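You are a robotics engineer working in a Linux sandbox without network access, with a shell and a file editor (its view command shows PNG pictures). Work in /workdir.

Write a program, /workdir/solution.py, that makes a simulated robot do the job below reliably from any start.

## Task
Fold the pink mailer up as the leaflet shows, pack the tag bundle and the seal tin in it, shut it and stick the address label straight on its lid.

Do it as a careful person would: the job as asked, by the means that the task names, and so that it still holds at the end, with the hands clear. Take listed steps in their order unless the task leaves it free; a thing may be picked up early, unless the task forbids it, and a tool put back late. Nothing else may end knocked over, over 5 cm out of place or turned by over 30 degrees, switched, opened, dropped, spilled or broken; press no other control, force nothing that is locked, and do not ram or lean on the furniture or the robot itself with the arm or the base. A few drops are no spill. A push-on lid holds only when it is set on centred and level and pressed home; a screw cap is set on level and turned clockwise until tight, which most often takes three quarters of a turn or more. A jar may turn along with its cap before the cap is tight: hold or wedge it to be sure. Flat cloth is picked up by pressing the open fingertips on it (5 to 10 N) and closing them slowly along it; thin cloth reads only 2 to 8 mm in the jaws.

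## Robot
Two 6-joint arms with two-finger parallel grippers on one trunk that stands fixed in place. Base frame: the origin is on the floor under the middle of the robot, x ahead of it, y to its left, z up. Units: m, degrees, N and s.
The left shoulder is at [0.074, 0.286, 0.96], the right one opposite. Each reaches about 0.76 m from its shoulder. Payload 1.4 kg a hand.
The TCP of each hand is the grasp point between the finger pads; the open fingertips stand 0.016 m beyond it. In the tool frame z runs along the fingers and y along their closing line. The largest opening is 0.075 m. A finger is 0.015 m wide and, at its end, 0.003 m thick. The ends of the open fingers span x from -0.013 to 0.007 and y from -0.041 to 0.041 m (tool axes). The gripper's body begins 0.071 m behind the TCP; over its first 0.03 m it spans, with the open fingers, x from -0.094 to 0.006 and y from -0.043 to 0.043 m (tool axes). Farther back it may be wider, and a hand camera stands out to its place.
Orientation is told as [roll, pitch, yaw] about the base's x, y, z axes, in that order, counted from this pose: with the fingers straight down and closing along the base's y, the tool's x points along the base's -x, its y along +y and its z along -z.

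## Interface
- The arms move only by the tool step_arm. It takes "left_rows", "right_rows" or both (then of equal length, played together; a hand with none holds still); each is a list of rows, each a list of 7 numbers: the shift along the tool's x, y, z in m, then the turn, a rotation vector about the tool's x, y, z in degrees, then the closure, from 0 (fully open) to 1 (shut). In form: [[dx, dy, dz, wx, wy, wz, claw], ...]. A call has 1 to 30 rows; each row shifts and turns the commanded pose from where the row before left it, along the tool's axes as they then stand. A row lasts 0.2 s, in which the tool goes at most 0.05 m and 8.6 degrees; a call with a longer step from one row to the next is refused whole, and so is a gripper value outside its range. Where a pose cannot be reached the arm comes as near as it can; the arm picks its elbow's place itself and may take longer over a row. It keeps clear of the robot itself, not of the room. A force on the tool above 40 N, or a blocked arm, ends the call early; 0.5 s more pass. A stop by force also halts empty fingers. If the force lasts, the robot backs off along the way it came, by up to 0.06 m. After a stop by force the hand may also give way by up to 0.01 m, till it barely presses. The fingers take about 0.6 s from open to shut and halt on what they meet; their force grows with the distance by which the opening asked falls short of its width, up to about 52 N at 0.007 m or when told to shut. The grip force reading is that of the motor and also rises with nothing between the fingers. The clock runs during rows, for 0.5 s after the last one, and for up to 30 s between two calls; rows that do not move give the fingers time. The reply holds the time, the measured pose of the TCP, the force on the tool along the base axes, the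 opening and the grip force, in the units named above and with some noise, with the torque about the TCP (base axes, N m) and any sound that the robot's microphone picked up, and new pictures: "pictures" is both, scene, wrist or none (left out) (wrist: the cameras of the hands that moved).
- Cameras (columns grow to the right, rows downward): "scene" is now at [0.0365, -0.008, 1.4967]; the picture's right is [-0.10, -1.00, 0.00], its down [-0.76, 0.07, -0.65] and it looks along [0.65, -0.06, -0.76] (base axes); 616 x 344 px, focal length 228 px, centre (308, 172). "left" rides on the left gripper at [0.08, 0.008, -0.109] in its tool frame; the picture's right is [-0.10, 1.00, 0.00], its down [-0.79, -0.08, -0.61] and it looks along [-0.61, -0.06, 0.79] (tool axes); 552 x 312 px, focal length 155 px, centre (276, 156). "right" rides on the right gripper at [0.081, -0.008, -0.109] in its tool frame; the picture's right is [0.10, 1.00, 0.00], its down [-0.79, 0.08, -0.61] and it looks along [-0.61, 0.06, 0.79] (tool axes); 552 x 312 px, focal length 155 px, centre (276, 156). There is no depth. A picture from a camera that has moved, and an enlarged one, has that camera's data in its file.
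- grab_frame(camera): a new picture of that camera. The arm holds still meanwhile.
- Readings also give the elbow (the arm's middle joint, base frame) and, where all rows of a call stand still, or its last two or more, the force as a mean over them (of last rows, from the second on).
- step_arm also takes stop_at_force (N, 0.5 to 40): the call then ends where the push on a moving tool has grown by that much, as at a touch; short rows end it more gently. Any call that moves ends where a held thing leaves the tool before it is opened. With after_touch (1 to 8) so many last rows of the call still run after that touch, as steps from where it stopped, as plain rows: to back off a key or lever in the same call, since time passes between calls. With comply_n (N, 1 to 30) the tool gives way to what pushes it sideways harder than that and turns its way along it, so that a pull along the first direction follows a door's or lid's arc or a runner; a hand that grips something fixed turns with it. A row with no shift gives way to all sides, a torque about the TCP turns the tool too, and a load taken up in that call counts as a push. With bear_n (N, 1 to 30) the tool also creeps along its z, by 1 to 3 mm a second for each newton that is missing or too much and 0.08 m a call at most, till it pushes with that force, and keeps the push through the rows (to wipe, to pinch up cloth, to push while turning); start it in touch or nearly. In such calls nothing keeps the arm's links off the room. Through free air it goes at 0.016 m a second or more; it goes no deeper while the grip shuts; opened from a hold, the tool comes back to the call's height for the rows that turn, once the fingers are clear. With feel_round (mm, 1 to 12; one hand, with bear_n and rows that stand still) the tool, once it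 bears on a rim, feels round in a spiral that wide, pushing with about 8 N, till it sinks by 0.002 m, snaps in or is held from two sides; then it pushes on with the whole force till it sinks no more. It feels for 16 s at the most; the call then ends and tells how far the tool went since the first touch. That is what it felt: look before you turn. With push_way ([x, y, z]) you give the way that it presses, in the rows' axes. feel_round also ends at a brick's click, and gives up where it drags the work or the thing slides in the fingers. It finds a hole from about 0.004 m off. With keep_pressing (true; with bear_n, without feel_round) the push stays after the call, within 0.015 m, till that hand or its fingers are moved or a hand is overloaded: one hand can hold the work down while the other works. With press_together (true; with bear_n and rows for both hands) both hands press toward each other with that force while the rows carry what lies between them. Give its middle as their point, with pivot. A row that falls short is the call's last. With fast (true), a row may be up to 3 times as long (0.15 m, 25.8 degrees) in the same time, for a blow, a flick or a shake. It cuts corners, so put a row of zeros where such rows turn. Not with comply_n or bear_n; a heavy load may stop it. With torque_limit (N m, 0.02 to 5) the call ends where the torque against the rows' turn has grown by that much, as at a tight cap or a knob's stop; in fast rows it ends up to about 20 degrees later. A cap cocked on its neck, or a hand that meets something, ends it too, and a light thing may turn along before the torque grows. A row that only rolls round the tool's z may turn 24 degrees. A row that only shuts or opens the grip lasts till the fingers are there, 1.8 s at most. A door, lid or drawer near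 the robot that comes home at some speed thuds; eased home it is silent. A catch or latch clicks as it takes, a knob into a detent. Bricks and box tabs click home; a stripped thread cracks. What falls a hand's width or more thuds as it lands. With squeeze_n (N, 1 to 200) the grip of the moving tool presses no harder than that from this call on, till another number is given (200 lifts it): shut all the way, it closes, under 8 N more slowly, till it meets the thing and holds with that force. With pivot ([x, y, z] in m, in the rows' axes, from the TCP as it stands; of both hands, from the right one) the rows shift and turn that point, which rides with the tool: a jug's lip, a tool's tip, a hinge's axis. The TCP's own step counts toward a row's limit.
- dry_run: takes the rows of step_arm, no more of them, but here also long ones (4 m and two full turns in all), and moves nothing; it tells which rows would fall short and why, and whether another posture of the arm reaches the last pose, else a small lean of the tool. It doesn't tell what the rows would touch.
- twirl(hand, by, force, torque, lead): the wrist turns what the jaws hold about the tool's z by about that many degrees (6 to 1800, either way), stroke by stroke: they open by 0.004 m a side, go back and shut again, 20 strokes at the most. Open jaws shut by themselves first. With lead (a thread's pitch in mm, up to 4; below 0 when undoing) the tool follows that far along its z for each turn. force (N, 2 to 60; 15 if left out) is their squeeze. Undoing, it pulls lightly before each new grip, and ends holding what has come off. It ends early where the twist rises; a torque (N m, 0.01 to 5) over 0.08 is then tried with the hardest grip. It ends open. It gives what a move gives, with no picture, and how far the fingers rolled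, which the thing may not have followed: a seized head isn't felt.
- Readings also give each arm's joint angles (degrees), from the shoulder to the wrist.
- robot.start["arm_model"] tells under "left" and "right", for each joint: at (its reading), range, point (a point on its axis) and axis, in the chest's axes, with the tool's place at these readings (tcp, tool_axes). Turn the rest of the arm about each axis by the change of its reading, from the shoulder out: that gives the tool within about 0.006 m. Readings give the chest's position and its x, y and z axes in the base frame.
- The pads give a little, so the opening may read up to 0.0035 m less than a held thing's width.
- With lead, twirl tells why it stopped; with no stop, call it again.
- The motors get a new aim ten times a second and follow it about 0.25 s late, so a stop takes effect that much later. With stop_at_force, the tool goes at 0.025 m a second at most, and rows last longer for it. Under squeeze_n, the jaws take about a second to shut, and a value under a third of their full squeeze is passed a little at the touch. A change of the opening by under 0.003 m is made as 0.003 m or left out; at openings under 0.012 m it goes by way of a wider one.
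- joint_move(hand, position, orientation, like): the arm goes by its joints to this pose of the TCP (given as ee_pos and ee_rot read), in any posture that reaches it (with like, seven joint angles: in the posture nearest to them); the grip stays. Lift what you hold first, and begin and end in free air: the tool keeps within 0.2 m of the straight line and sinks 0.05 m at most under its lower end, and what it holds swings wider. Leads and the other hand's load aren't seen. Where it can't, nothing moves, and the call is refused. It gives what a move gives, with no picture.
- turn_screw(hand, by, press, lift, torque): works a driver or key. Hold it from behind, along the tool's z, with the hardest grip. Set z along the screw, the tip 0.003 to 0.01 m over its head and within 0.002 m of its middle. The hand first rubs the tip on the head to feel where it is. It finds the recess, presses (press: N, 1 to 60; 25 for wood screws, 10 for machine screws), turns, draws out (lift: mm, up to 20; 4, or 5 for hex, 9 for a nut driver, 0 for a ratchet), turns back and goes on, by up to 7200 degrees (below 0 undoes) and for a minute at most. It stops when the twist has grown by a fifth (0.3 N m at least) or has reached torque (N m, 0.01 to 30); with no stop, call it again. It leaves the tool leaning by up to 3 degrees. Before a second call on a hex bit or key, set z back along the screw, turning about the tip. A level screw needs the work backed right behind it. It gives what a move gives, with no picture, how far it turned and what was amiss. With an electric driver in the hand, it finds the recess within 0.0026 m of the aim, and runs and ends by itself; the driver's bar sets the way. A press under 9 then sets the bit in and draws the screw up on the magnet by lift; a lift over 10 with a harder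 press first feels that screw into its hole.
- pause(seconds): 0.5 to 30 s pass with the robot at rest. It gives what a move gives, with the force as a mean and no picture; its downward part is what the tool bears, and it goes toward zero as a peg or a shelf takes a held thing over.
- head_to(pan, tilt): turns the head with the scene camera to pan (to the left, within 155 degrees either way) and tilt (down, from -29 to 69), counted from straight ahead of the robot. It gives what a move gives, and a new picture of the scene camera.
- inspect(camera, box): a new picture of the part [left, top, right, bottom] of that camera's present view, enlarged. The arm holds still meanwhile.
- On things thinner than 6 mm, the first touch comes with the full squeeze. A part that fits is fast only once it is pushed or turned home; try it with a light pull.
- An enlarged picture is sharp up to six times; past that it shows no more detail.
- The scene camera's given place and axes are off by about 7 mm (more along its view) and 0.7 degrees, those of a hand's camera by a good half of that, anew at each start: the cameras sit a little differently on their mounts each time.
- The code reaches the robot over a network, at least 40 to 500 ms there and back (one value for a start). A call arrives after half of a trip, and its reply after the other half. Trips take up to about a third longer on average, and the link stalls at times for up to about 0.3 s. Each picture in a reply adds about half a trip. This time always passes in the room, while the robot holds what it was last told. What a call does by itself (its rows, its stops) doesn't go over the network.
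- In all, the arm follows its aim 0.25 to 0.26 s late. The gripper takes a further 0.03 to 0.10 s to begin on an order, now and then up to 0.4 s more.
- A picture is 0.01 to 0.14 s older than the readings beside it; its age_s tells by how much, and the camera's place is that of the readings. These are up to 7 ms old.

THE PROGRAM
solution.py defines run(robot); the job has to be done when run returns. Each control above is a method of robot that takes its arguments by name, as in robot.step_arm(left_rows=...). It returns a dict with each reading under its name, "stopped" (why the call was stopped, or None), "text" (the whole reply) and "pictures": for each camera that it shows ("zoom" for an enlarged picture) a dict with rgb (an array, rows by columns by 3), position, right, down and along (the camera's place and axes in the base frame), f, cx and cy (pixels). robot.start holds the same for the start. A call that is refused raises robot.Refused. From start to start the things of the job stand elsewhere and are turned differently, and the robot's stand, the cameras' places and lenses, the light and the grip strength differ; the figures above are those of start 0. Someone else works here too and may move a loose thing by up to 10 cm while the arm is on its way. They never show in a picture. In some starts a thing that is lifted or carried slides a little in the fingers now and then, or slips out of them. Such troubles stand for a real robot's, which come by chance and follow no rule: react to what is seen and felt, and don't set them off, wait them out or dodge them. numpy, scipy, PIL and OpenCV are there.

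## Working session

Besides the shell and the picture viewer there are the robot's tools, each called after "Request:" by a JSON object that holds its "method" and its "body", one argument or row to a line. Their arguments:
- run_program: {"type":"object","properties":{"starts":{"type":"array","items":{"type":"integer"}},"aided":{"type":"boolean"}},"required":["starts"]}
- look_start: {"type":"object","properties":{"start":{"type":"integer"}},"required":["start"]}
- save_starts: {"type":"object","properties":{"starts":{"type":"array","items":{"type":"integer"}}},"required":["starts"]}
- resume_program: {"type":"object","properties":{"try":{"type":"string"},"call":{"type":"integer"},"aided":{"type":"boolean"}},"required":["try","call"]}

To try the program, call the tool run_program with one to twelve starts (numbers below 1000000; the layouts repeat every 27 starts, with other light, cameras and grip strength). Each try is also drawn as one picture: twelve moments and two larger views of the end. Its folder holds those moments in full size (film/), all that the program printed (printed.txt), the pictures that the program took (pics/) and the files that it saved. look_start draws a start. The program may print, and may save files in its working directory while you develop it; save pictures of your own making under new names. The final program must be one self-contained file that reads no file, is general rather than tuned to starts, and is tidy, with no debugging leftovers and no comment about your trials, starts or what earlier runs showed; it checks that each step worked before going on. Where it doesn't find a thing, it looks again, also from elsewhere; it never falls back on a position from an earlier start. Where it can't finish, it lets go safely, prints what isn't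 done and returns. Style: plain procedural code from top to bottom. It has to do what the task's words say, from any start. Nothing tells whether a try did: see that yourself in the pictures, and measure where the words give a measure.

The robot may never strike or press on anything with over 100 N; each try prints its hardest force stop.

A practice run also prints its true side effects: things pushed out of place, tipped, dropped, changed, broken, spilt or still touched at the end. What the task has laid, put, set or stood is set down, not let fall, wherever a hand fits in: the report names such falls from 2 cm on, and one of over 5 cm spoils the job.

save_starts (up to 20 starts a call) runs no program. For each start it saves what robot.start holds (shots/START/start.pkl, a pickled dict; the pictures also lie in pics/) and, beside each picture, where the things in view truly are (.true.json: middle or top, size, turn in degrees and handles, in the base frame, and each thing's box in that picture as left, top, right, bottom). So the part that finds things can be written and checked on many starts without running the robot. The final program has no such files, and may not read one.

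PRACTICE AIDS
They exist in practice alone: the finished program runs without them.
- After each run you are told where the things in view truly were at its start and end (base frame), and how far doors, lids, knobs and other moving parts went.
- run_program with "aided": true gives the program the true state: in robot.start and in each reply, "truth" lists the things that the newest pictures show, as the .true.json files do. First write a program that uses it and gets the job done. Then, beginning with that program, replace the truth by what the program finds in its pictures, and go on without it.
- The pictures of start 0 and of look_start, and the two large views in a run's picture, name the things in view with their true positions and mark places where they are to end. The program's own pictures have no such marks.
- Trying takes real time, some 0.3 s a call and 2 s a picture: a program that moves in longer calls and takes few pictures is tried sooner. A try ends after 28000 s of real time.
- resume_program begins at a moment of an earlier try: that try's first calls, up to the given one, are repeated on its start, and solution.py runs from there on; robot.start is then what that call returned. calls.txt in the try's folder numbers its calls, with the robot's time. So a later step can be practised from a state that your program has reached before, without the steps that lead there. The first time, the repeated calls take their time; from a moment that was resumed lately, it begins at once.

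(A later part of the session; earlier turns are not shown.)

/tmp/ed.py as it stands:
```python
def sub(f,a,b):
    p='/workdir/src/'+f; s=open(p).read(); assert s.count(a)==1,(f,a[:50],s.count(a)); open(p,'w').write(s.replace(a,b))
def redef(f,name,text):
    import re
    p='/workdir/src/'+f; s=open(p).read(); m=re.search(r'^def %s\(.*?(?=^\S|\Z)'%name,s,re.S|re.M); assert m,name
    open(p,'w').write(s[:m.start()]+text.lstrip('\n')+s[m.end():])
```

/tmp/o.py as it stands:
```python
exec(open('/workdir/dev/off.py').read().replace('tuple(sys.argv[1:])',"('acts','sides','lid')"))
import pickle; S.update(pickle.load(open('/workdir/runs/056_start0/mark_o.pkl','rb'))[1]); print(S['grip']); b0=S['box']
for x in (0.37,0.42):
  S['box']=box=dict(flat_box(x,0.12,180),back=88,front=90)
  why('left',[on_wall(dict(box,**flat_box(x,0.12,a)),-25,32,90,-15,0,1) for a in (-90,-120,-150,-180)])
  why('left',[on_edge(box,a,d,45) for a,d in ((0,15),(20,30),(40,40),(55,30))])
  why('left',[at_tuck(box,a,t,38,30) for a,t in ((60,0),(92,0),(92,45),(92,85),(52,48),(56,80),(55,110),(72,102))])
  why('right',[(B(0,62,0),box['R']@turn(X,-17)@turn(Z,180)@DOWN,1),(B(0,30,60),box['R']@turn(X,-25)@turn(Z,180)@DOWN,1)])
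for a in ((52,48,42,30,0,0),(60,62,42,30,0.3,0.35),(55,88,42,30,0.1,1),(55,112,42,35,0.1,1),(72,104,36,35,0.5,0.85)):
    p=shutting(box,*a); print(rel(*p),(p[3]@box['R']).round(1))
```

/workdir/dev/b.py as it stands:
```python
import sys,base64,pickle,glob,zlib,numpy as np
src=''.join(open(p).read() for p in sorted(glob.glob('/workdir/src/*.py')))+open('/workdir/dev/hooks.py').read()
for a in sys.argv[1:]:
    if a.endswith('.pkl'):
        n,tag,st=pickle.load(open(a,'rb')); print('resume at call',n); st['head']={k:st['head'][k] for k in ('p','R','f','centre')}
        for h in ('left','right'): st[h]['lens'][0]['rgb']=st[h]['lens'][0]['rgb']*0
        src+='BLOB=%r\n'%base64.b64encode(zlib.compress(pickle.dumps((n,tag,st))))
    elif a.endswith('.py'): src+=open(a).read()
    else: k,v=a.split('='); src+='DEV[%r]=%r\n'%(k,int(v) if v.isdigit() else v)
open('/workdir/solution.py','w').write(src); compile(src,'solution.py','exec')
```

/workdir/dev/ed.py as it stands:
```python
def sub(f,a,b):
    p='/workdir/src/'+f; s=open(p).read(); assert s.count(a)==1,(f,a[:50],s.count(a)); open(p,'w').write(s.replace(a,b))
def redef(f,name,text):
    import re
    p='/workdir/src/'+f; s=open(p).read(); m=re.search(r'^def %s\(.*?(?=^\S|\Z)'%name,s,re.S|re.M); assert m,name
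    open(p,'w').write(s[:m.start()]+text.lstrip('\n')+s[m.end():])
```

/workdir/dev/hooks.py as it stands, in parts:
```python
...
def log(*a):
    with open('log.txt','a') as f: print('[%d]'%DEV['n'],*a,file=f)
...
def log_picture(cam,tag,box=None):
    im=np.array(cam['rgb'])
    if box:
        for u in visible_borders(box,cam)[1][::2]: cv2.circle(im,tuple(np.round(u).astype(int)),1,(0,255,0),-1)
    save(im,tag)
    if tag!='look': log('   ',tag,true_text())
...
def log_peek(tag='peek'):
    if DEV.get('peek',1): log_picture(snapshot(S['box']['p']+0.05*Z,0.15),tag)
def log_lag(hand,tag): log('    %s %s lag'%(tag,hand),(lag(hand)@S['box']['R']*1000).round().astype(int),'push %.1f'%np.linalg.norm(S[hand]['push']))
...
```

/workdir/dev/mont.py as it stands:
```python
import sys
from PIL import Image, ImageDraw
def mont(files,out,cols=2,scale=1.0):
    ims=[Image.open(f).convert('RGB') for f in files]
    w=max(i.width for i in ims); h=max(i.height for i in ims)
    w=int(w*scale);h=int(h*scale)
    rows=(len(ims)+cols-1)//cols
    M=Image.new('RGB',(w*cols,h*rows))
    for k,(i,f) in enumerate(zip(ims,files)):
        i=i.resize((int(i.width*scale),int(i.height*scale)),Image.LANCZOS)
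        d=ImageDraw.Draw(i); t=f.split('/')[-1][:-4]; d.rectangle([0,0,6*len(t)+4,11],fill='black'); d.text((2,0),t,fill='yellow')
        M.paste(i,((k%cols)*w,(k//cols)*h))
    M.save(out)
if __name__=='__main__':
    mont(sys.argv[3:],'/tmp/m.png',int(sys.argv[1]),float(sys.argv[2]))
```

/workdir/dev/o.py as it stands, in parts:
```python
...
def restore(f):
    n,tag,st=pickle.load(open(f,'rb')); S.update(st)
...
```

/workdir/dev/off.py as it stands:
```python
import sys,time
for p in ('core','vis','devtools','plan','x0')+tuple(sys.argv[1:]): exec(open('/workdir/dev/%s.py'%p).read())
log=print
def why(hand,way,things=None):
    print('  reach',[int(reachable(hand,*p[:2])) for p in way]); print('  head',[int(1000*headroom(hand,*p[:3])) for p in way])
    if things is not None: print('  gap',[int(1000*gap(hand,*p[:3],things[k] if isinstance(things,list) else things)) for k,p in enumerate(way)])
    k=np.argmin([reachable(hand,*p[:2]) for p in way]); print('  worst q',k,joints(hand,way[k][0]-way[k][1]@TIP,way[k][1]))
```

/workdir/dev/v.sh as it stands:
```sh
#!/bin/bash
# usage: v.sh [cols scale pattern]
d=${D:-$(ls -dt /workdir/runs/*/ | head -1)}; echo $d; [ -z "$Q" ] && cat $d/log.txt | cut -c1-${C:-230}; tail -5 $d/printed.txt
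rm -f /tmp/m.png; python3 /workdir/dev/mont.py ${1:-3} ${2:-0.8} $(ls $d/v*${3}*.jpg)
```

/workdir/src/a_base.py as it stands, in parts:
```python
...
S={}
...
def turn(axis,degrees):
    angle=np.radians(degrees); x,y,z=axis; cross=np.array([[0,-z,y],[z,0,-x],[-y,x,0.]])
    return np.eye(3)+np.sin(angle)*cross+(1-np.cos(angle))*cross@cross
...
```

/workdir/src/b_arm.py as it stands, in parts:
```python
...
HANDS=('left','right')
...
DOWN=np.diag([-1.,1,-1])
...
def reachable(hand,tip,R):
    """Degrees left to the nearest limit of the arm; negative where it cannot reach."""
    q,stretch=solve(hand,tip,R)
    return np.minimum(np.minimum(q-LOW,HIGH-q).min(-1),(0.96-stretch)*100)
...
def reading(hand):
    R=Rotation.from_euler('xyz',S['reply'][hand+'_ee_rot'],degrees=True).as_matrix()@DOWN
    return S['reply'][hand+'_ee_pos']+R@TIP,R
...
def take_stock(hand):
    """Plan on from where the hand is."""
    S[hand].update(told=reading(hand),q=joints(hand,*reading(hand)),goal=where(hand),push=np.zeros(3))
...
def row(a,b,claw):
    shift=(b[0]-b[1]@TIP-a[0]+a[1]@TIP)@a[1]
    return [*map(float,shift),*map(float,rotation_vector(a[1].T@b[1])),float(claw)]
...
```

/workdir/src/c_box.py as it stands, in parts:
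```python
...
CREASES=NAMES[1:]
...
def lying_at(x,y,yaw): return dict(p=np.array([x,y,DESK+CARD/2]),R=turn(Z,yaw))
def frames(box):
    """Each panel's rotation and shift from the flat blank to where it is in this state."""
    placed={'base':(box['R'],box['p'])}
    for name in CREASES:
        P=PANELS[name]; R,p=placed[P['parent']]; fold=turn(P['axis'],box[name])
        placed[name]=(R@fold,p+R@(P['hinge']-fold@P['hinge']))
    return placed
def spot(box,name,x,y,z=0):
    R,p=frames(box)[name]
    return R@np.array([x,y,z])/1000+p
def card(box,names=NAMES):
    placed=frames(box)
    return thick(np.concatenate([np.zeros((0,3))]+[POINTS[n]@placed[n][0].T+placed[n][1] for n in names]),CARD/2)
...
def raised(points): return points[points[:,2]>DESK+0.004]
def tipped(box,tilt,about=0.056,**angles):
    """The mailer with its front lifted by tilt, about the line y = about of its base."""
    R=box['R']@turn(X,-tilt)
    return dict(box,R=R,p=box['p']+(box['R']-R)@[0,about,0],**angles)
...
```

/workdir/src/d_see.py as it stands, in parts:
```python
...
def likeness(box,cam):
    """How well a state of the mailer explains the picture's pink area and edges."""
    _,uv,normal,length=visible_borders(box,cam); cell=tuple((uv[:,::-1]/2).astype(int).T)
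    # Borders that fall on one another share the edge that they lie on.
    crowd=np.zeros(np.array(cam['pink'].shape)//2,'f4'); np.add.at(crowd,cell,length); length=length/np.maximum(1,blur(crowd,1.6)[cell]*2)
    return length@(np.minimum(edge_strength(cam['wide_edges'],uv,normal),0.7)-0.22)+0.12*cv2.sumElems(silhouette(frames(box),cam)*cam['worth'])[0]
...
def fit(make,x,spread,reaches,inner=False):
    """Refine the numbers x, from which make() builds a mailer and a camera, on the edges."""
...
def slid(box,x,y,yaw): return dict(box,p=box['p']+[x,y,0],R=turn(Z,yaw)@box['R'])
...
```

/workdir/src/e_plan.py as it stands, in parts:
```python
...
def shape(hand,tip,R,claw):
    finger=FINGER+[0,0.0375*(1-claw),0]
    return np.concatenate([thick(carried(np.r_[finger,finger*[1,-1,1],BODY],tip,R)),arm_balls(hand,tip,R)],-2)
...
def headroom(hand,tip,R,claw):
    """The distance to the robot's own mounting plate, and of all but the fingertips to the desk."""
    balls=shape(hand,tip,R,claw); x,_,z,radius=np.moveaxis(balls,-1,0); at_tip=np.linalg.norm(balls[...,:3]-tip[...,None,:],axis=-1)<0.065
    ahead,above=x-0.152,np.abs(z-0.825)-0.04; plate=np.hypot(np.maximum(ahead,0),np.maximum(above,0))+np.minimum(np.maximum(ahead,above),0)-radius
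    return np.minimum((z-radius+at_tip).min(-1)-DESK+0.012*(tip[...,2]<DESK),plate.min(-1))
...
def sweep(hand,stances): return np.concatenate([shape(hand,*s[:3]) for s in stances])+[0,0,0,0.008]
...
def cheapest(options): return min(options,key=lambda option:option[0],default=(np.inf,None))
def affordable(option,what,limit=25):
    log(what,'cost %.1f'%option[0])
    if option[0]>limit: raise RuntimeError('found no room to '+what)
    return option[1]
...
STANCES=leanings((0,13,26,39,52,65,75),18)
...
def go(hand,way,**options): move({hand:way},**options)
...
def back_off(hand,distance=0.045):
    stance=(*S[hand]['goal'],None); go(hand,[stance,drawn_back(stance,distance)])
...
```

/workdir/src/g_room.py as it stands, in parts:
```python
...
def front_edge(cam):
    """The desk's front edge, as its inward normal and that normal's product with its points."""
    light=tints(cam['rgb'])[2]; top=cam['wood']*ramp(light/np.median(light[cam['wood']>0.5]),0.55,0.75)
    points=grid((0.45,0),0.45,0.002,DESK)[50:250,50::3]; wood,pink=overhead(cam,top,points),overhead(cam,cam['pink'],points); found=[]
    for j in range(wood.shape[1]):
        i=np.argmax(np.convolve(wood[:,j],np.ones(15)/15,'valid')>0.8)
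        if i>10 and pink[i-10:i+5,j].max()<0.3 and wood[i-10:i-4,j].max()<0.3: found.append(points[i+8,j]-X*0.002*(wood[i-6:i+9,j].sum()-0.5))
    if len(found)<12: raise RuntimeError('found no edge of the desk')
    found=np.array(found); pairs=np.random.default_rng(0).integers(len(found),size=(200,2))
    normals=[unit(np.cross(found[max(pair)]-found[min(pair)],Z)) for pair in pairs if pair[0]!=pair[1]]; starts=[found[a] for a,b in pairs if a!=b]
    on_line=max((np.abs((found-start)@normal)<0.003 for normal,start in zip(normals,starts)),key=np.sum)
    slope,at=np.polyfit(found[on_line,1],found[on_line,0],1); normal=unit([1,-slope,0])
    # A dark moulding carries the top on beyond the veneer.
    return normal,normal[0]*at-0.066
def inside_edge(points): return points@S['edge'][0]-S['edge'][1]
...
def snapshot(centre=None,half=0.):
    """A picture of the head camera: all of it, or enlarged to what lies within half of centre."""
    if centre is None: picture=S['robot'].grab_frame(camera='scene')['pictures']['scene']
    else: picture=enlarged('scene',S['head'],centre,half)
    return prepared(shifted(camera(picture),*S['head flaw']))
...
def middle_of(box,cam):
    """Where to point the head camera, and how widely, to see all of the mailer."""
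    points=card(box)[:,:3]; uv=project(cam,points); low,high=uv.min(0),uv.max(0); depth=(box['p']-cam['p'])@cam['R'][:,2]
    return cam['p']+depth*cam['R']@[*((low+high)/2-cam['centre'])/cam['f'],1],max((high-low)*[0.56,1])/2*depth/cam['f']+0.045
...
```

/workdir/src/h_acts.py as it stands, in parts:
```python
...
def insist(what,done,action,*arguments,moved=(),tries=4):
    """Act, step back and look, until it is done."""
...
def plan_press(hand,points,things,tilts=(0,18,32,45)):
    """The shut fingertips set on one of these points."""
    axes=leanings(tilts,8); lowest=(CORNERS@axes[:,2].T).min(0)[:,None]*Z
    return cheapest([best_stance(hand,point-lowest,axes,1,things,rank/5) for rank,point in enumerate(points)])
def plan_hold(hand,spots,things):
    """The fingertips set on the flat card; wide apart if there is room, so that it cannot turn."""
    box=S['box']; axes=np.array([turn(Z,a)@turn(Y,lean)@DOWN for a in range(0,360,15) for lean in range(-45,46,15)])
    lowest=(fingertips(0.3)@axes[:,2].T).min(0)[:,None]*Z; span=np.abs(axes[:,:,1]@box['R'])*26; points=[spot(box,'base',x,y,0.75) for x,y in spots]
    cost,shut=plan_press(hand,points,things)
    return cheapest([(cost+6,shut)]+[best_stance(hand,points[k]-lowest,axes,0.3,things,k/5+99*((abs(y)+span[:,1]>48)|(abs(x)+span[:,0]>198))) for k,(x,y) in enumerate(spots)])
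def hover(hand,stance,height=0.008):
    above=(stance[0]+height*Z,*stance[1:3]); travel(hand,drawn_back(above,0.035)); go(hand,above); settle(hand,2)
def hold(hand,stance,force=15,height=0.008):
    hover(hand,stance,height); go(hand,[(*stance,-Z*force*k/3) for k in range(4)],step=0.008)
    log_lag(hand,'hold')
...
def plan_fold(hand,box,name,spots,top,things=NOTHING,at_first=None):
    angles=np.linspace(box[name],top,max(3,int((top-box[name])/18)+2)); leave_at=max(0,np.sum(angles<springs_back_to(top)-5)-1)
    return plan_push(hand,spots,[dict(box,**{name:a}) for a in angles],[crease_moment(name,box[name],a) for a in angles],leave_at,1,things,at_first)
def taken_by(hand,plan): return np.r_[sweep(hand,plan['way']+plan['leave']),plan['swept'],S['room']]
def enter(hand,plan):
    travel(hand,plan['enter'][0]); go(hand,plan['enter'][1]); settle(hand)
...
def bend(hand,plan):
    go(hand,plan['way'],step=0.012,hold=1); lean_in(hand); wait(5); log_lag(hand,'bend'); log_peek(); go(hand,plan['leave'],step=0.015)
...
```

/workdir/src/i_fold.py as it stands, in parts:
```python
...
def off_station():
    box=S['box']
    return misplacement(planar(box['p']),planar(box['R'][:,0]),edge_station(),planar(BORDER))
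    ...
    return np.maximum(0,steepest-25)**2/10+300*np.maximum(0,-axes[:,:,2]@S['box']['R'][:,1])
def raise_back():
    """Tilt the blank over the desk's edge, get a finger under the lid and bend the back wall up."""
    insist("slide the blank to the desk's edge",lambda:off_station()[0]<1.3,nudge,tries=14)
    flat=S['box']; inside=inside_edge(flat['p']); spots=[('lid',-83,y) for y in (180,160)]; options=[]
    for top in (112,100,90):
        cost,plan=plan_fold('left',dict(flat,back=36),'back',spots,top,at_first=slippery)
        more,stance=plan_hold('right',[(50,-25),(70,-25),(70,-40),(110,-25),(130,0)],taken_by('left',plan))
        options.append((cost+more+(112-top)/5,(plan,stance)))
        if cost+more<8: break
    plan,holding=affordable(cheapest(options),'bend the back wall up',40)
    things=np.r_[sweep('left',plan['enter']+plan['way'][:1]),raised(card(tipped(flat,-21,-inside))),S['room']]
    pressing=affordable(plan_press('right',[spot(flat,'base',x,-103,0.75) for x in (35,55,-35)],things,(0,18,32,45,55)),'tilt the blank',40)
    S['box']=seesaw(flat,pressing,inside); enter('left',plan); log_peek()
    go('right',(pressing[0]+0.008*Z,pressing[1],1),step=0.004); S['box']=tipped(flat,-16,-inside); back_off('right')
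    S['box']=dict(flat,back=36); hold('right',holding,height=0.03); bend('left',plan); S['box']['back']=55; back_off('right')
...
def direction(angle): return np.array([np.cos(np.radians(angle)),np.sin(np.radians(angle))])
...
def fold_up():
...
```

```bash
cd /workdir; C=170 dev/v.sh 4 0.6 | tail -70
```

```text
[101] nudge left now 1.4 (-127+188j) to (305+123j) -89.0
[110]     nudge left lag [ 1  3 -1] push 4.6
[113]   look (302 123 -88 t0) 0.80 T(296 119 751 -89 t0) 
[113] bend the back wall up cost 8.3
[113] tilt the blank cost 0.0
[119] seesaw 0.009 10
[119]     seesaw right lag [2 0 1] push 1.5
[119]     seesaw T(293 120 762 -89 t12)  front -4
[121] seesaw 0.013999999999999999 13
[121]     seesaw right lag [1 1 0] push 1.5
[121]     seesaw T(289 121 765 -87 t17)  front -4
[123] seesaw 0.018799999999999997 16
[123]     seesaw right lag [-1  2  1] push 1.5
[123]     seesaw T(283 123 769 -86 t24)  front -4
[125] seesaw 0.021799999999999996 17
[125]     seesaw right lag [-1  2  1] push 1.5
[125]     seesaw T(280 123 770 -85 t27)  front -4
[129]     peek T(278 124 770 -84 t28)  front -4
[136]     hold right lag [1 0 0] push 15.0
[138]     bend left lag [-1  5 -3] push 1.3
[139]     peek T(271 132 751 -75 t0)  back 53 lid 49
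[144]   look (277 135 -75 t0) 0.56 T(271 132 751 -75 t0)  back 24/52 lid 24/0 RG ?/-16 LG -0/-15
[144] #### front  t=262 real=251
[144] == raise the front wall
[144] tip the mailer cost 0.1
[150]   look (275 133 -74 t3) 0.59 T(273 133 766 -75 t15)  back 18/13 lid 9/0 RFE ?/15
[150] SNAG the mailer did not stay tipped
[151]   look (273 133 -74 t0) 0.45 T(273 133 766 -75 t15)  front -1/35 back 18/11 lid 9/0 LFE -2/10
[153]   look (275 133 -74 t0) 0.45 T(273 133 766 -75 t15)  front -1/33 back 18/10 lid 9/0 LFE -2/10
[155] #### over  t=281 real=293
[155] == stand the back wall up
[155] hold the mailer cost 5.2
[155] bend the back wall over cost 65.9
[155] SNAG found no room to bend the back wall over
[156]   look (275 133 -74 t0) 0.44 T(273 133 766 -75 t15)  front -1/33 back 18/10 lid 9/0 LFE -2/10
[158]   look (274 133 -74 t0) 0.45 T(273 133 766 -75 t15)  front -1/34 back 18/11 lid 9/0
[160] == stand the back wall up
[160] hold the mailer cost 9.3
[160] bend the back wall over cost 62.8
[160] SNAG found no room to bend the back wall over
[161]   look (274 133 -74 t0) 0.46 T(273 133 766 -75 t15)  front -1/34 back 18/11 lid 9/0 LFE -2/10
[161] == stand the back wall up
[161] hold the mailer cost 2.8
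[161] bend the back wall over cost 60.3
[161] SNAG found no room to bend the back wall over
[162]   look (275 132 -74 t0) 0.45 T(273 133 766 -75 t15)  front -1/33 back 18/10 lid 9/0 LFE -2/10
[162] == stand the back wall up
[162] hold the mailer cost 2.8
[162] bend the back wall over cost 64.6
[162] SNAG found no room to bend the back wall over
[163]   look (275 132 -73 t0) 0.45 T(273 133 766 -75 t15)  front -1/32 back 18/10 lid 9/0 RBE ?/-10 LFE -2/11
[165]   look (275 132 -73 t0) 0.44 T(273 133 766 -75 t15)  front -1/32 back 18/10 lid 9/0 RBE ?/-9 LFE -2/10
[167] FAILED ry: globals().get('experiment',globals().get('do_job',fold_up))(); log('FINISHED real=%.0f'%(time.time()-DEV['t']))
         ~~~~~~~~~~~~~~~~~~~~~~~~~~~~~~~~~~~~~~~~~~~~~~~~~~~~~~~~~~~^^
  File "solution.py", line 958, in fold_up
    step('over',insist,'stand the back wall up',bent('back',73),overbend_back,moved=['back'])
    ~~~~^^^^^^^^^^^^^^^^^^^^^^^^^^^^^^^^^^^^^^^^^^^^^^^^^^^^^^^^^^^^^^^^^^^^^^^^^^^^^^^^^^^^^
  File "solution.py", line 1024, in step
    action(*a,**k)
    ~~~~~~^^^^^^^^
  File "solution.py", line 626, in insist
    if not done(): raise RuntimeError('could not '+what)
                   ^^^^^^^^^^^^^^^^^^^^^^^^^^^^^^^^^^^^^
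RuntimeError: could not stand the back wall up

While trying to raise the front wall, the mailer did not stay tipped.
While trying to stand the back wall up, found no room to bend the back wall over.
While trying to stand the back wall up, found no room to bend the back wall over.
While trying to stand the back wall up, found no room to bend the back wall over.
While trying to stand the back wall up, found no room to bend the back wall over.
```

View /tmp/m.png

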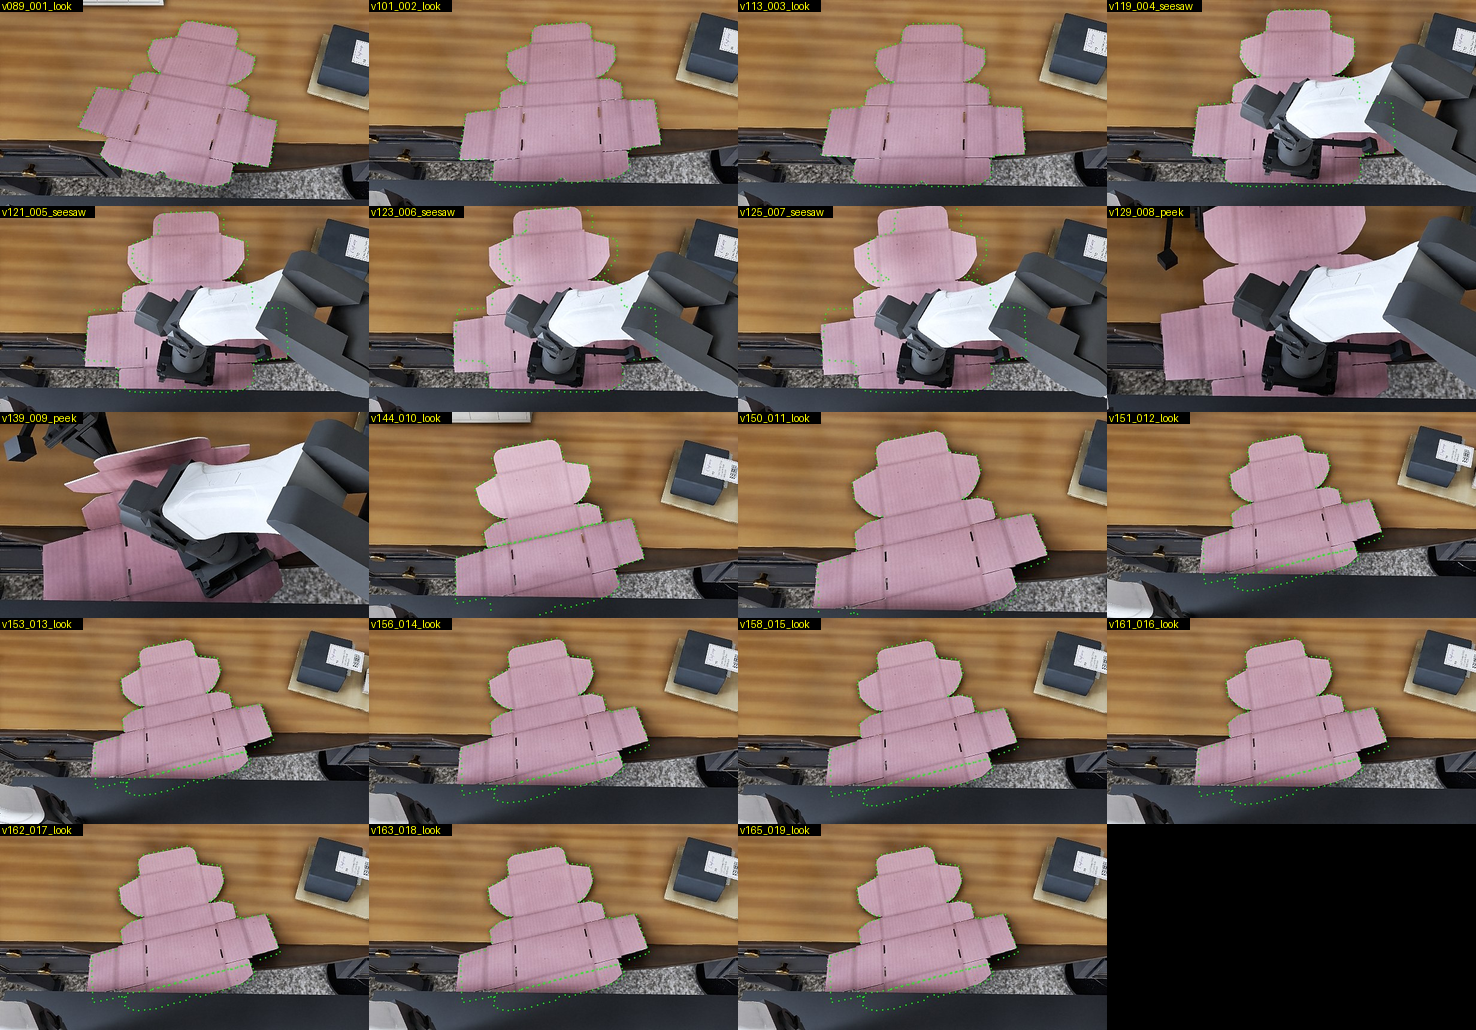

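```bash
cd /workdir; python3 - <<'EOF'
exec(open('/workdir/dev/ed.py').read())
sub('g_room.py',"normal[0]*at-0.066","normal[0]*at-0.057")
redef('i_fold.py','seesaw','''
def over_edge(flat,tilt): return tipped(flat,-tilt,-inside_edge(flat['p']))
def see_tilted(flat):
    """Where the blank that is tilted over the desk's edge would lie if it were level, and its tilt."""
    cam=snapshot(*middle_of(flat,S['head'])); rough=max(range(0,36,2),key=lambda tilt:likeness(over_edge(flat,tilt),cam))
    def make(x): return over_edge(slid(flat,*x[:3]),x[3]),cam
    fits=[fit(make,[0,0,0,rough+more],[0.01,0.01,4,8],(16,12,8,5,3))[0] for more in (-4,0,4)]; x=max(fits,key=lambda x:likeness(*make(x)))
    log('tilted',x*[1e3,1e3,1,1]); log_picture(cam,'seesaw',make(x)[0])
    return slid(flat,*x[:3]),x[3]
def seesaw(flat,stance):
    """Press the jutting front wall down, on an arc round the desk's edge, until the lid has risen."""
    lever=-inside_edge(stance[0]); angle=16; hover('right',stance,0.006); go('right',stance,step=0.003)
    for _ in range(4):
        inward,down=direction(angle)*[-lever,lever]+[lever,0]
        go('right',(stance[0]+(inward+0.15*down)*S['edge'][0]-down*Z,stance[1],1,-1.5*Z),step=0.003,hold=2); flat,tilt=see_tilted(flat)
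        log_lag('right','seesaw')
        if tilt>=17: return flat,tilt
        angle+=min(8,21-tilt)
    raise RuntimeError('the blank did not tilt over the edge')
''')
redef('i_fold.py','raise_back','''
def moved_with(stance,before,after):
    """A stance at the mailer, after that has slid from one place to another."""
    R=after['R']@before['R'].T
    return after['p']+R@(stance[0]-before['p']),R@stance[1],*stance[2:]
def raise_back():
    """Tilt the blank over the desk's edge, get a finger under the lid and bend the back wall up."""
    insist("slide the blank to the desk's edge",lambda:off_station()[0]<1.3,nudge,tries=14)
    flat=S['box']; spots=[('lid',-83,y) for y in (170,155)]; options=[]
    for top in (112,100,90):
        cost,plan=plan_fold('left',dict(flat,back=36),'back',spots,top,at_first=slippery)
        more,stance=plan_hold('right',[(50,-25),(70,-25),(70,-40),(110,-25),(130,0)],taken_by('left',plan))
        options.append((cost+more+(112-top)/5,(plan,stance)))
        if cost+more<10: break
    plan,holding=affordable(cheapest(options),'bend the back wall up',40)
    things=np.r_[sweep('left',plan['enter']+plan['way'][:1]),raised(card(over_edge(flat,21))),S['room']]
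    pressing=affordable(plan_press('right',[spot(flat,'base',x,-103,0.75) for x in (20,45,-35)],things,(0,18,32,45,55)),'tilt the blank',40)
    now,tilt=seesaw(flat,pressing); S['box']=over_edge(now,tilt); enter('left',dict(enter=[moved_with(s,flat,now) for s in plan['enter']])); log_peek()
    go('right',(pressing[0]+0.008*Z,pressing[1],1),step=0.004); back_off('right'); now,tilt=see_tilted(now); S['box']=over_edge(now,tilt)
    if tilt<6: S['box']=now; raise RuntimeError('the lid slipped off the finger')
    S['box']=dict(now,back=36); hold('right',moved_with(holding,flat,now),height=0.03)
    bend('left',{part:[moved_with(s,flat,now) for s in plan[part]] for part in ('way','leave')}); S['box']['back']=55; back_off('right')
''')
EOF
cat > /tmp/x.py <<'EOF'
def experiment():
    S['edge']=(S['edge'][0],S['edge'][1]+0.009); fold_up()
EOF
python3 dev/b.py stop=bright runs/065_start0/mark_back.pkl /tmp/x.py
```

```text
resume at call 76
```

Request:
{"method": "resume_program", "body": {
  "try": "065_start0",
  "call": 76,
  "aided": true
}}

```text
start 0: the program ran to its end; ended at 569 s after 212 calls; force stops 0; side effects: none; picture: runs/067_start0/film.png
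truly, at the start (base frame, m): pink mailer middle [0.428, 0.124, 0.751], turned -103.0 degrees; tag bundle middle [0.436, -0.348, 0.768], turned -18.0 degrees; pink mailer inside top [0.432, 0.123, 0.752], turned -103.0 degrees; seal tin middle [0.412, -0.421, 0.767], turned -18.0 degrees; address label middle [0.464, -0.262, 0.834], turned -18.0 degrees; pink mailer right front ear middle [0.322, 0.038, 0.751], turned to -0.0 degrees (shut 90.0, open 0.0); pink mailer front wall middle [0.345, 0.143, 0.751], turned to 0.0 degrees (shut 90.0, open 0.0); pink mailer right outer wall middle [0.401, 0.012, 0.751], turned to -0.0 degrees (shut 90.0, open 0.0); pink mailer right wall top middle [0.394, -0.019, 0.751], turned to 0.0 degrees (shut 90.0, open 0.0); pink mailer right inner wall middle [0.387, -0.049, 0.751], turned to 0.0 degrees (shut 90.0, open 0.0); pink mailer right back ear middle [0.484, -0.001, 0.751], turned to 0.0 degrees (shut 90.0, open 0.0); pink mailer left front ear middle [0.371, 0.248, 0.751], turned to -0.0 degrees (shut 90.0, open 0.0); pink mailer back wall middle [0.511, 0.104, 0.751], turned to -0.0 degrees (shut 90.0, open 0.0); pink mailer left outer wall middle [0.454, 0.236, 0.751], turned to -0.0 degrees (shut 90.0, open 0.0); pink mailer left wall top middle [0.461, 0.266, 0.751], turned to 0.0 degrees (shut 90.0, open 0.0); label feeder middle [0.476, -0.223, 0.796], turned -18.0 degrees
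truly, at the end (base frame, m): pink mailer middle [0.294, 0.159, 0.775], turned -76.0 degrees; tag bundle middle [0.436, -0.348, 0.768], turned -18.0 degrees; pink mailer inside top [0.298, 0.16, 0.775], turned -76.0 degrees; seal tin middle [0.412, -0.421, 0.767], turned -18.0 degrees; address label middle [0.464, -0.262, 0.834], turned -18.0 degrees; pink mailer left inner wall middle [0.251, 0.331, 0.776], turned to 0.3 degrees (shut 90.0, open 0.0); pink mailer left wall top middle [0.258, 0.301, 0.776], turned to 0.2 degrees (shut 90.0, open 0.0); pink mailer left outer wall middle [0.266, 0.271, 0.776], turned to 0.3 degrees (shut 90.0, open 0.0); pink mailer left front ear middle [0.194, 0.246, 0.811], turned to -1.3 degrees (shut 90.0, open 0.0); pink mailer left back ear middle [0.343, 0.283, 0.751], turned to 0.1 degrees (shut 90.0, open 0.0); pink mailer left lid wing middle [0.429, 0.294, 0.765], turned to 21.4 degrees (shut 90.0, open 0.0); swap goods board middle [0.45, -0.305, 0.754], turned -18.0 degrees; pink mailer front wall middle [0.22, 0.141, 0.812], turned to -0.2 degrees (shut 90.0, open 0.0); pink mailer back wall middle [0.371, 0.179, 0.751], turned to 25.8 degrees (shut 90.0, open 0.0); label feeder middle [0.476, -0.223, 0.796], turned -18.0 degrees; pink mailer lid middle [0.452, 0.199, 0.757], turned to 6.2 degrees (shut 90.0, open 0.0)
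truly, parts that move: pink mailer right front ear turns from 90 (shut) to 0 (open) degrees: -0 at the start, -0 to 12.5 on the way, 9.2 at the end; pink mailer front wall turns from 90 (shut) to 0 (open) degrees: 0 at the start, -5.2 to 1.3 on the way, -0.2 at the end; pink mailer right outer wall turns from 90 (shut) to 0 (open) degrees: -0 at the start, -0.1 to 13.1 on the way, 4.4 at the end; pink mailer right wall top turns from 90 (shut) to 0 (open) degrees: 0 at the start, 0 to 1.3 on the way, 1.2 at the end; pink mailer right inner wall turns from 90 (shut) to 0 (open) degrees: 0 at the start, 0 to 1.3 on the way, 1.1 at the end; pink mailer right back ear turns from 90 (shut) to 0 (open) degrees: 0 at the start, 0 to 10.6 on the way, 6.9 at the end; pink mailer left front ear turns from 90 (shut) to 0 (open) degrees: -0 at the start, -1.3 to 0.2 on the way, -1.3 at the end; pink mailer back wall turns from 90 (shut) to 0 (open) degrees: -0 at the start, -1.4 to 92.9 on the way, 25.8 at the end
While trying to raise the back wall, the arms were stopped: stopped in row 4 (right hand): the arm was blocked (arm near the robot's body); the commanded pose is now the measured one.
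While trying to raise the back wall, the arms were stopped: out of reach.
the arms were stopped: out of reach
the arms were stopped: out of reach
the arms were stopped: out of reach
While trying to raise the front wall, the mailer did not stay tipped.
While trying to stand the back wall up, found no room to bend the back wall over.
While trying to stand the back wall up, found no room to bend the back wall over.
While trying to stand the back wall up, found no room to bend the back wall over.
While trying to stand the back wall up, found no room to bend the back wall over.
```

```bash
cd /workdir; C=150 dev/v.sh 4 0.6 | tail -70
```

```text
[222] == slide the blank to the desk's edge
[222] push the blank cost 0.3
[222] nudge left now 2.4 (-122+155j) to (312+131j) -90.0
[231]     nudge left lag [ 1  4 -1] push 5.3
[234]   look (302 146 -96 t0) 0.69 T(297 144 751 -98 t1)  RFE ?/18 LFE 0/9 LG 15
[234] == slide the blank to the desk's edge
[234] push the blank cost 0.6
[234] nudge left now 2.4 (126+160j) to (310+147j) -91.0
[243]     nudge left lag [-3  4 -2] push 5.1
[246]   look (306 147 -91 t0) 0.82 T(302 144 751 -91 t1)  RFE ?/10 LG 15
[246] bend the back wall up cost 8.3
[246] tilt the blank cost 0.0
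[253] tilted [-6.955  3.046  8.253 21.86 ]
[253]     seesaw T(292 151 769 -86 t21)  front -4 RFE 7 RBE 8 RW 5
[253]     seesaw right lag [-1  1  3] push 1.5
[257]     peek T(292 151 769 -85 t21)  front -4 lid 7 RFE 7 RW 5 LG 15
[260] tilted [-11.505  21.404   0.556  13.858]
[260]     seesaw T(287 155 769 -77 t10)  lid 9 RFE 9 RW 6 LG 21
[265]     hold right lag [ 0 -1  0] push 15.0
[267]     bend left lag [ 0  0 -1] push 1.5
[268]     peek T(286 158 751 -75 t0)  back 93 lid 21 RFE 9 RBE 6 LG 22
[273]   look (291 159 -75 t0) 0.65 T(287 158 751 -76 t0)  back 46/55 lid 11/0 RFE ?/10 RG ?/-8 LG 22
[273] #### front  t=508 real=474
[273] == raise the front wall
[273] tip the mailer cost 0.1
[279]   look (292 157 -75 t2) 0.60 T(294 159 775 -76 t26)  back 26/0 lid 6/0 RFE ?/25 RG ?/-9 LG 21
[279] SNAG the mailer did not stay tipped
[280]   look (292 160 -75 t0) 0.45 T(294 159 775 -76 t26)  front -0/55 back 26/0 lid 6/0 RFE ?/18 LG 21/14
[280] #### over  t=527 real=500
[280] == stand the back wall up
[280] hold the mailer cost 2.8
[280] bend the back wall over cost 69.1
[280] SNAG found no room to bend the back wall over
[281]   look (292 160 -75 t0) 0.46 T(294 159 775 -76 t26)  front -0/55 back 26/0 lid 6/0 RFE ?/17 LG 21/15
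[281] == stand the back wall up
[281] hold the mailer cost 2.8
[281] bend the back wall over cost 67.7
[281] SNAG found no room to bend the back wall over
[282]   look (292 161 -75 t0) 0.44 T(294 159 775 -76 t26)  front -0/54 back 26/0 lid 6/0 RFE ?/17 LG 21/15
[284]   look (291 159 -75 t0) 0.45 T(294 159 775 -76 t26)  front -0/56 back 26/0 lid 6/0 RFE ?/17 LG 21
[286] == stand the back wall up
[286] hold the mailer cost 2.8
[286] bend the back wall over cost 52.0
[286] SNAG found no room to bend the back wall over
[287]   look (291 160 -75 t0) 0.47 T(294 159 775 -76 t26)  front -0/55 back 26/0 lid 6/0 RFE ?/18 RBE ?/11 LG 21/16
[287] == stand the back wall up
[287] hold the mailer cost 2.7
[287] bend the back wall over cost 66.0
[287] SNAG found no room to bend the back wall over
[288]   look (292 160 -75 t0) 0.45 T(294 159 775 -76 t26)  front -0/55 back 26/0 lid 6/0 RFE ?/17 RBE ?/10 LG 21/16
[288] FAILED ~~~~~~~~~~~~~~~~~~~^^
  File "solution.py", line 1051, in experiment
    S['edge']=(S['edge'][0],S['edge'][1]+0.009); fold_up()
                                                 ~~~~~~~^^
  File "solution.py", line 972, in fold_up
    step('over',insist,'stand the back wall up',bent('back',73),overbend_back,moved=['back'])
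    ~~~~^^^^^^^^^^^^^^^^^^^^^^^^^^^^^^^^^^^^^^^^^^^^^^^^^^^^^^^^^^^^^^^^^^^^^^^^^^^^^^^^^^^^^
  File "solution.py", line 1038, in step
    action(*a,**k)
    ~~~~~~^^^^^^^^
  File "solution.py", line 626, in insist
    if not done(): raise RuntimeError('could not '+what)
                   ^^^^^^^^^^^^^^^^^^^^^^^^^^^^^^^^^^^^^
RuntimeError: could not stand the back wall up

While trying to raise the front wall, the mailer did not stay tipped.
While trying to stand the back wall up, found no room to bend the back wall over.
While trying to stand the back wall up, found no room to bend the back wall over.
While trying to stand the back wall up, found no room to bend the back wall over.
While trying to stand the back wall up, found no room to bend the back wall over.
```

```bash
cd /workdir; head -62 runs/067_start0/log.txt | cut -c1-150; python3 dev/mont.py 4 0.6 $(ls runs/067_start0/v*.jpg | sed -n '2,17p')
```

```text
[76] #### back  t=119 real=0
[76] == raise the back wall
[76] == slide the blank to the desk's edge
[76] push the blank cost 1.8
[76] nudge left now 15.0 (-24+277j) to (338+137j) -96.0
[86]     nudge left lag [ 0 -1 -1] push 3.1
[89]   look (342 156 -101 t0) 0.87 T(339 152 751 -101 t0) 
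[89] == slide the blank to the desk's edge
[89] push the blank cost 0.5
[89] nudge left now 4.6 (-177+52j) to (315+136j) -87.0
[98]     nudge left lag [-1  3 -1] push 4.4
[101]   look (316 140 -85 t0) 0.89 T(312 136 751 -85 t0) 
[101] bend the back wall up cost 9.5
[101] tilt the blank cost 0.0
[108] tilted [-1.262  1.042  3.778 20.656]
[108]     seesaw T(303 139 777 -84 t23)  front -4
[108]     seesaw right lag [0 0 0] push 1.5
[112]     peek T(302 140 777 -83 t23)  front -4
[115] tilted [-7.543  5.247 -0.932 14.099]
[115]     seesaw T(302 139 775 -80 t12)  RFE 4
[116]   stopped: stopped in row 4 (right hand): the arm was blocked (arm near the robot's body); the comman
[116] STOP []
[116] SNAG the arms were stopped: stopped in row 4 (right hand): the arm was blocked (arm near the robot's body); the commanded pose is now the measur
[122]   look (290 141 -78 t0) 0.78 T(285 138 751 -79 t0) 
[122] == raise the back wall
[122] == slide the blank to the desk's edge
[122] push the blank cost 0.7
[122] nudge left now 4.1 (-111+138j) to (314+130j) -93.0
[131]     nudge left lag [ 0 -2 -1] push 3.2
[134]   look (314 140 -97 t0) 0.90 T(310 137 751 -97 t0) 
[134] == slide the blank to the desk's edge
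[134] push the blank cost 0.6
[134] nudge left now 1.8 (-196+51j) to (305+136j) -91.0
[143]     nudge left lag [-1  4 -1] push 3.9
[146]   look (305 134 -90 t0) 0.90 T(300 130 751 -91 t0) 
[146] bend the back wall up cost 10.4
[146] tilt the blank cost 0.0
[153] tilted [-1.627  2.363  4.237 16.246]
[153]     seesaw T(294 134 767 -88 t18)  front -4
[153]     seesaw right lag [-1  1  1] push 1.5
[155] tilted [-1.622  2.034  2.677 23.66 ]
[155]     seesaw T(290 136 774 -86 t26)  front -4
[155]     seesaw right lag [-2  1  3] push 1.5
[159]     peek T(290 136 774 -86 t26)  front -4
[162] tilted [-21.78  -11.568  -5.351   8.125]
[162]     seesaw T(272 120 757 -89 t9) 
[164] STOP ["right hand out of reach, approached as far as the arm can: row 1 (row 1: the arm would meet the robot's body; short by 0.022 m and 1.0 de
[164] SNAG the arms were stopped: out of reach
[167] STOP ["right hand out of reach, approached as far as the arm can: row 1 (row 1: the arm would meet the robot's body; short by 0.011 m and 2.0 de
[168] STOP ["right hand out of reach, approached as far as the arm can: row 1 (row 1: the arm would meet the robot's body; short by 0.01 m and 2.0 deg
[169] STOP ["right hand out of reach, approached as far as the arm can: row 1 (row 1: the arm would meet the robot's body; short by 0.011 m and 2.0 de
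[170]   look (275 125 -88 t0) 0.49 T(270 121 751 -88 t0)  RBE 0/-15 LBE ?/-12
[170] == raise the back wall
[170] == slide the blank to the desk's edge
[170] push the blank cost 1.4
[170] nudge left now 4.9 (-111+138j) to (303+118j) -102.0
[179]     nudge left lag [-1 -2 -1] push 3.5
[183]   look (302 131 -107 t0) 0.80 T(298 127 751 -108 t0) 
[183] == slide the blank to the desk's edge
[183] push the blank cost 0.7
[183] nudge left now 4.6 (126+160j) to (320+140j) -93.0
[192]     nudge left lag [-1 -1 -2] push 4.1
```

View /tmp/m.png

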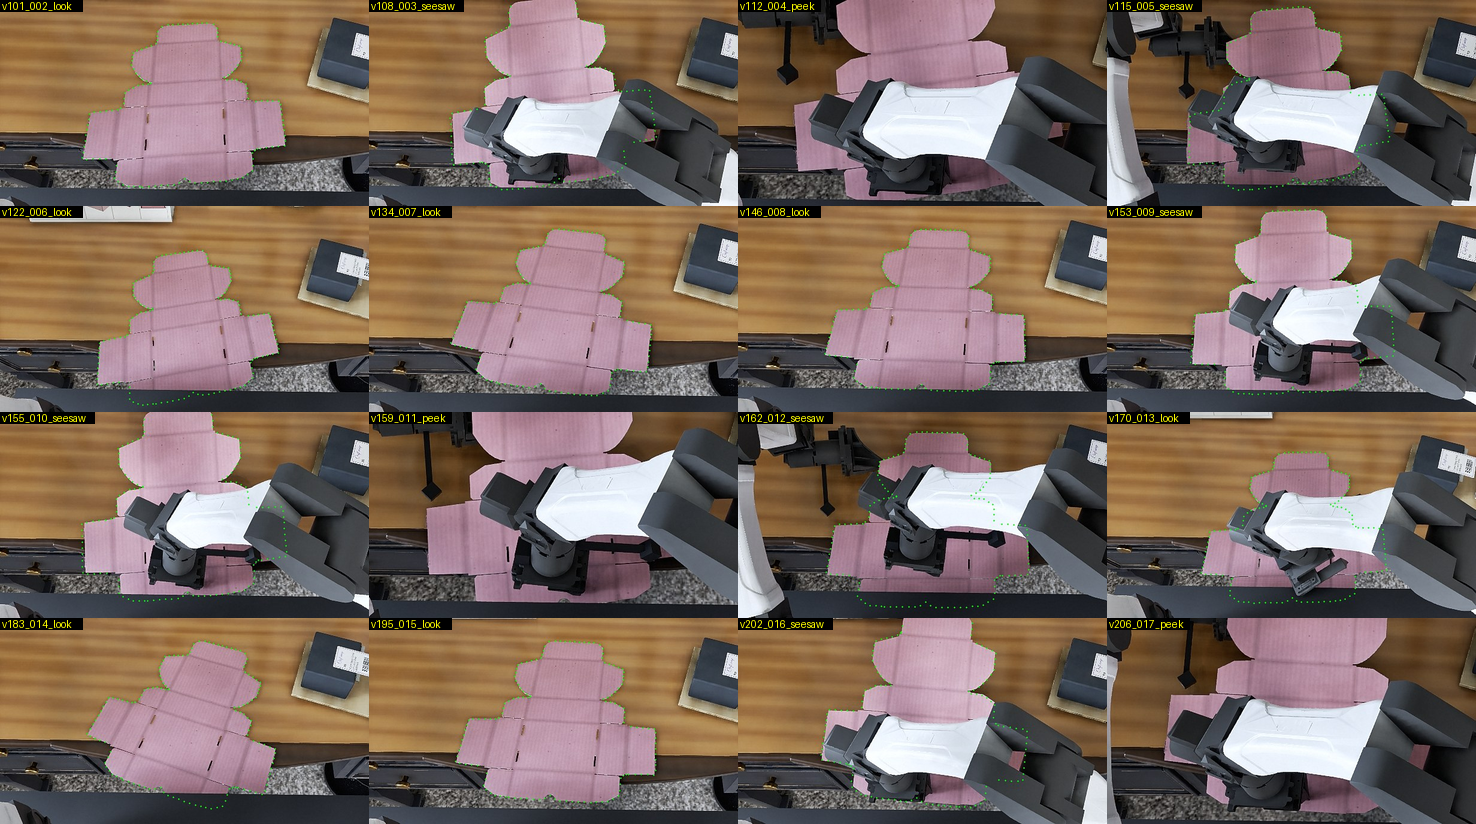

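```bash
cd /workdir; cat > /tmp/a.py <<'EOF'
exec(open('/workdir/dev/o.py').read()); restore('/workdir/runs/065_start0/mark_back.pkl')
def on_wing(box,grip,claw=1):
    slant,roll=grip; R=frames(box)['left wing'][0]
    return spot(box,'left wing',-100,182),R@turn(Z,slant)@turn(Y,-90)@turn(Z,90+roll)@DOWN,claw
flat0=dict.fromkeys(CREASES,0)
def room(st): return min(reachable('left',*st[:2]),1000*headroom('left',*st))
for slant in (-15,0,15,30,45):
  for roll in (0,180):
    g=(slant,roll); s='%3d %3d pinch'%g
    for edge in (0.186,0.243,0.34):
        flat=dict(flat0,**lying_at(edge+0.068,0.13,-90)); up=tipped(flat,-20,-0.068)
        s+=' ['+' '.join('%3d'%room(on_wing(dict(up,**{'left wing':w}),g,0.3)) for w in (10,20,30))+']'
    for x,y,yaw in ((0.39,0.13,-90),(0.39,0.13,-75)):
        flat=dict(flat0,**lying_at(x,y,yaw)); s+=' | '
        for a in (12,40,70,100,130,165):
            r,w=max((min(room(on_wing(dict(flat,back=a,**{'left wing':w}),g)),12),-w) for w in range(10,95,5)); s+=' %3d/%2d'%(r,-w)
    print(s)
print(on_wing(flat,(0,0))[1])
EOF
python3 /tmp/a.py
```

```text
-15   0 pinch [-23  -1  14] [-42 -19   3] [-106 -78 -55] |  -31/75  12/30  12/15  12/25 -51/15 -55/10 |    8/60  12/15  12/10  12/10 -18/10 -103/10
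-15 180 pinch [ -7   2 -14] [-19   0 -17] [-42 -27 -21] |  -21/25   2/20  12/10  11/10   3/10 -84/10 |  -10/15   6/10  11/10  11/10  -2/10 -88/10
  0   0 pinch [ -5  17  25] [-16  16  25] [-58 -19   2] |   12/50  12/20  12/30 -42/10 -30/10 -71/10 |   12/20  12/20  12/20 -41/15 -55/10 -86/10
  0 180 pinch [  6  -9 -28] [  0 -16 -34] [-20 -25 -40] |  -16/15   0/15   2/15 -37/10 -42/10 -91/10 |  -38/90 -36/90 -43/90 -53/10 -91/25 -119/10
 15   0 pinch [  1  10  20] [  1  11  21] [  3  12  23] |   12/20  12/25  -4/90 -71/10 -46/10 -84/10 |   12/20  12/20  -2/90 -87/30 -45/10 -82/10
 15 180 pinch [-19 -52 -60] [-62 -61 -59] [-32 -49 -53] |  -42/10 -25/15 -34/30 -73/50 -86/10 -101/10 |  -21/15 -19/15 -44/35 -78/35 -103/10 -111/10
 30   0 pinch [-25  13  23] [-12  17  25] [  8  20  28] |   12/30  12/40 -42/90 -81/10 -58/10 -96/10 |   12/30  12/60 -46/90 -78/10 -68/10 -94/10
 30 180 pinch [-48 -19 -30] [-32 -14 -28] [ -9 -12 -26] |  -21/20 -21/25 -52/65 -115/70 -119/10 -107/10 |  -16/25 -26/35 -53/90 -111/50 -129/10 -108/10
 45   0 pinch [-47 -30 -14] [-32 -17  -2] [-10   2  14] |   12/55  -1/90 -65/90 -88/10 -94/10 -104/10 |   12/55  -3/90 -72/90 -102/70 -100/10 -103/10
 45 180 pinch [-64 -55 -46] [-48 -37 -27] [-24 -14 -12] |  -22/40 -30/45 -62/85 -149/10 -140/10 -109/10 |  -20/45 -36/55 -66/80 -149/45 -147/10 -107/10
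[[-0.966  0.     0.259]
 [-0.259  0.    -0.966]
 [-0.    -1.    -0.   ]]
```

```bash
cd /workdir; cat > /tmp/x.py <<'EOF'
def experiment():
    chance=np.random.default_rng(1); out=[]
    for hand in HANDS: take_stock(hand)
    while len(out)<260:
        hand=HANDS[len(out)%4>0]; R=STANCES[chance.integers(len(STANCES))]
        if R[2,2]>-0.5: continue
        tip=np.array([0.33,chance.uniform(0.0,0.2),chance.choice([0.745,0.745,0.78,0.84])]); tips=tip-X*0.008*np.arange(27)[:,None]
        k=np.argmax([headroom(hand,t+Z*0,R,1)<-0.0 and shape(hand,t,R,1)[:,0].min()<0.2 for t in tips])
        if k<3 or reachable(hand,tips[:k+2],R).min()<3: continue
        claw=1.; a=reading(hand); poses=[a,(tip+0.1*Z,R)]+[(t,R) for t in tips]
        try: r=S['robot'].dry_run(**{hand+'_rows':[row(a,b,claw) for a,b in zip(poses,poses[1:])]})['text']
        except Exception as e: r='REFUSED '+str(e)
        out.append((hand,tips,R,k,r))
    pickle.dump(out,open('dry.pkl','wb'))
EOF
python3 dev/b.py runs/065_start0/mark_back.pkl /tmp/x.py
```

```text
resume at call 76
```

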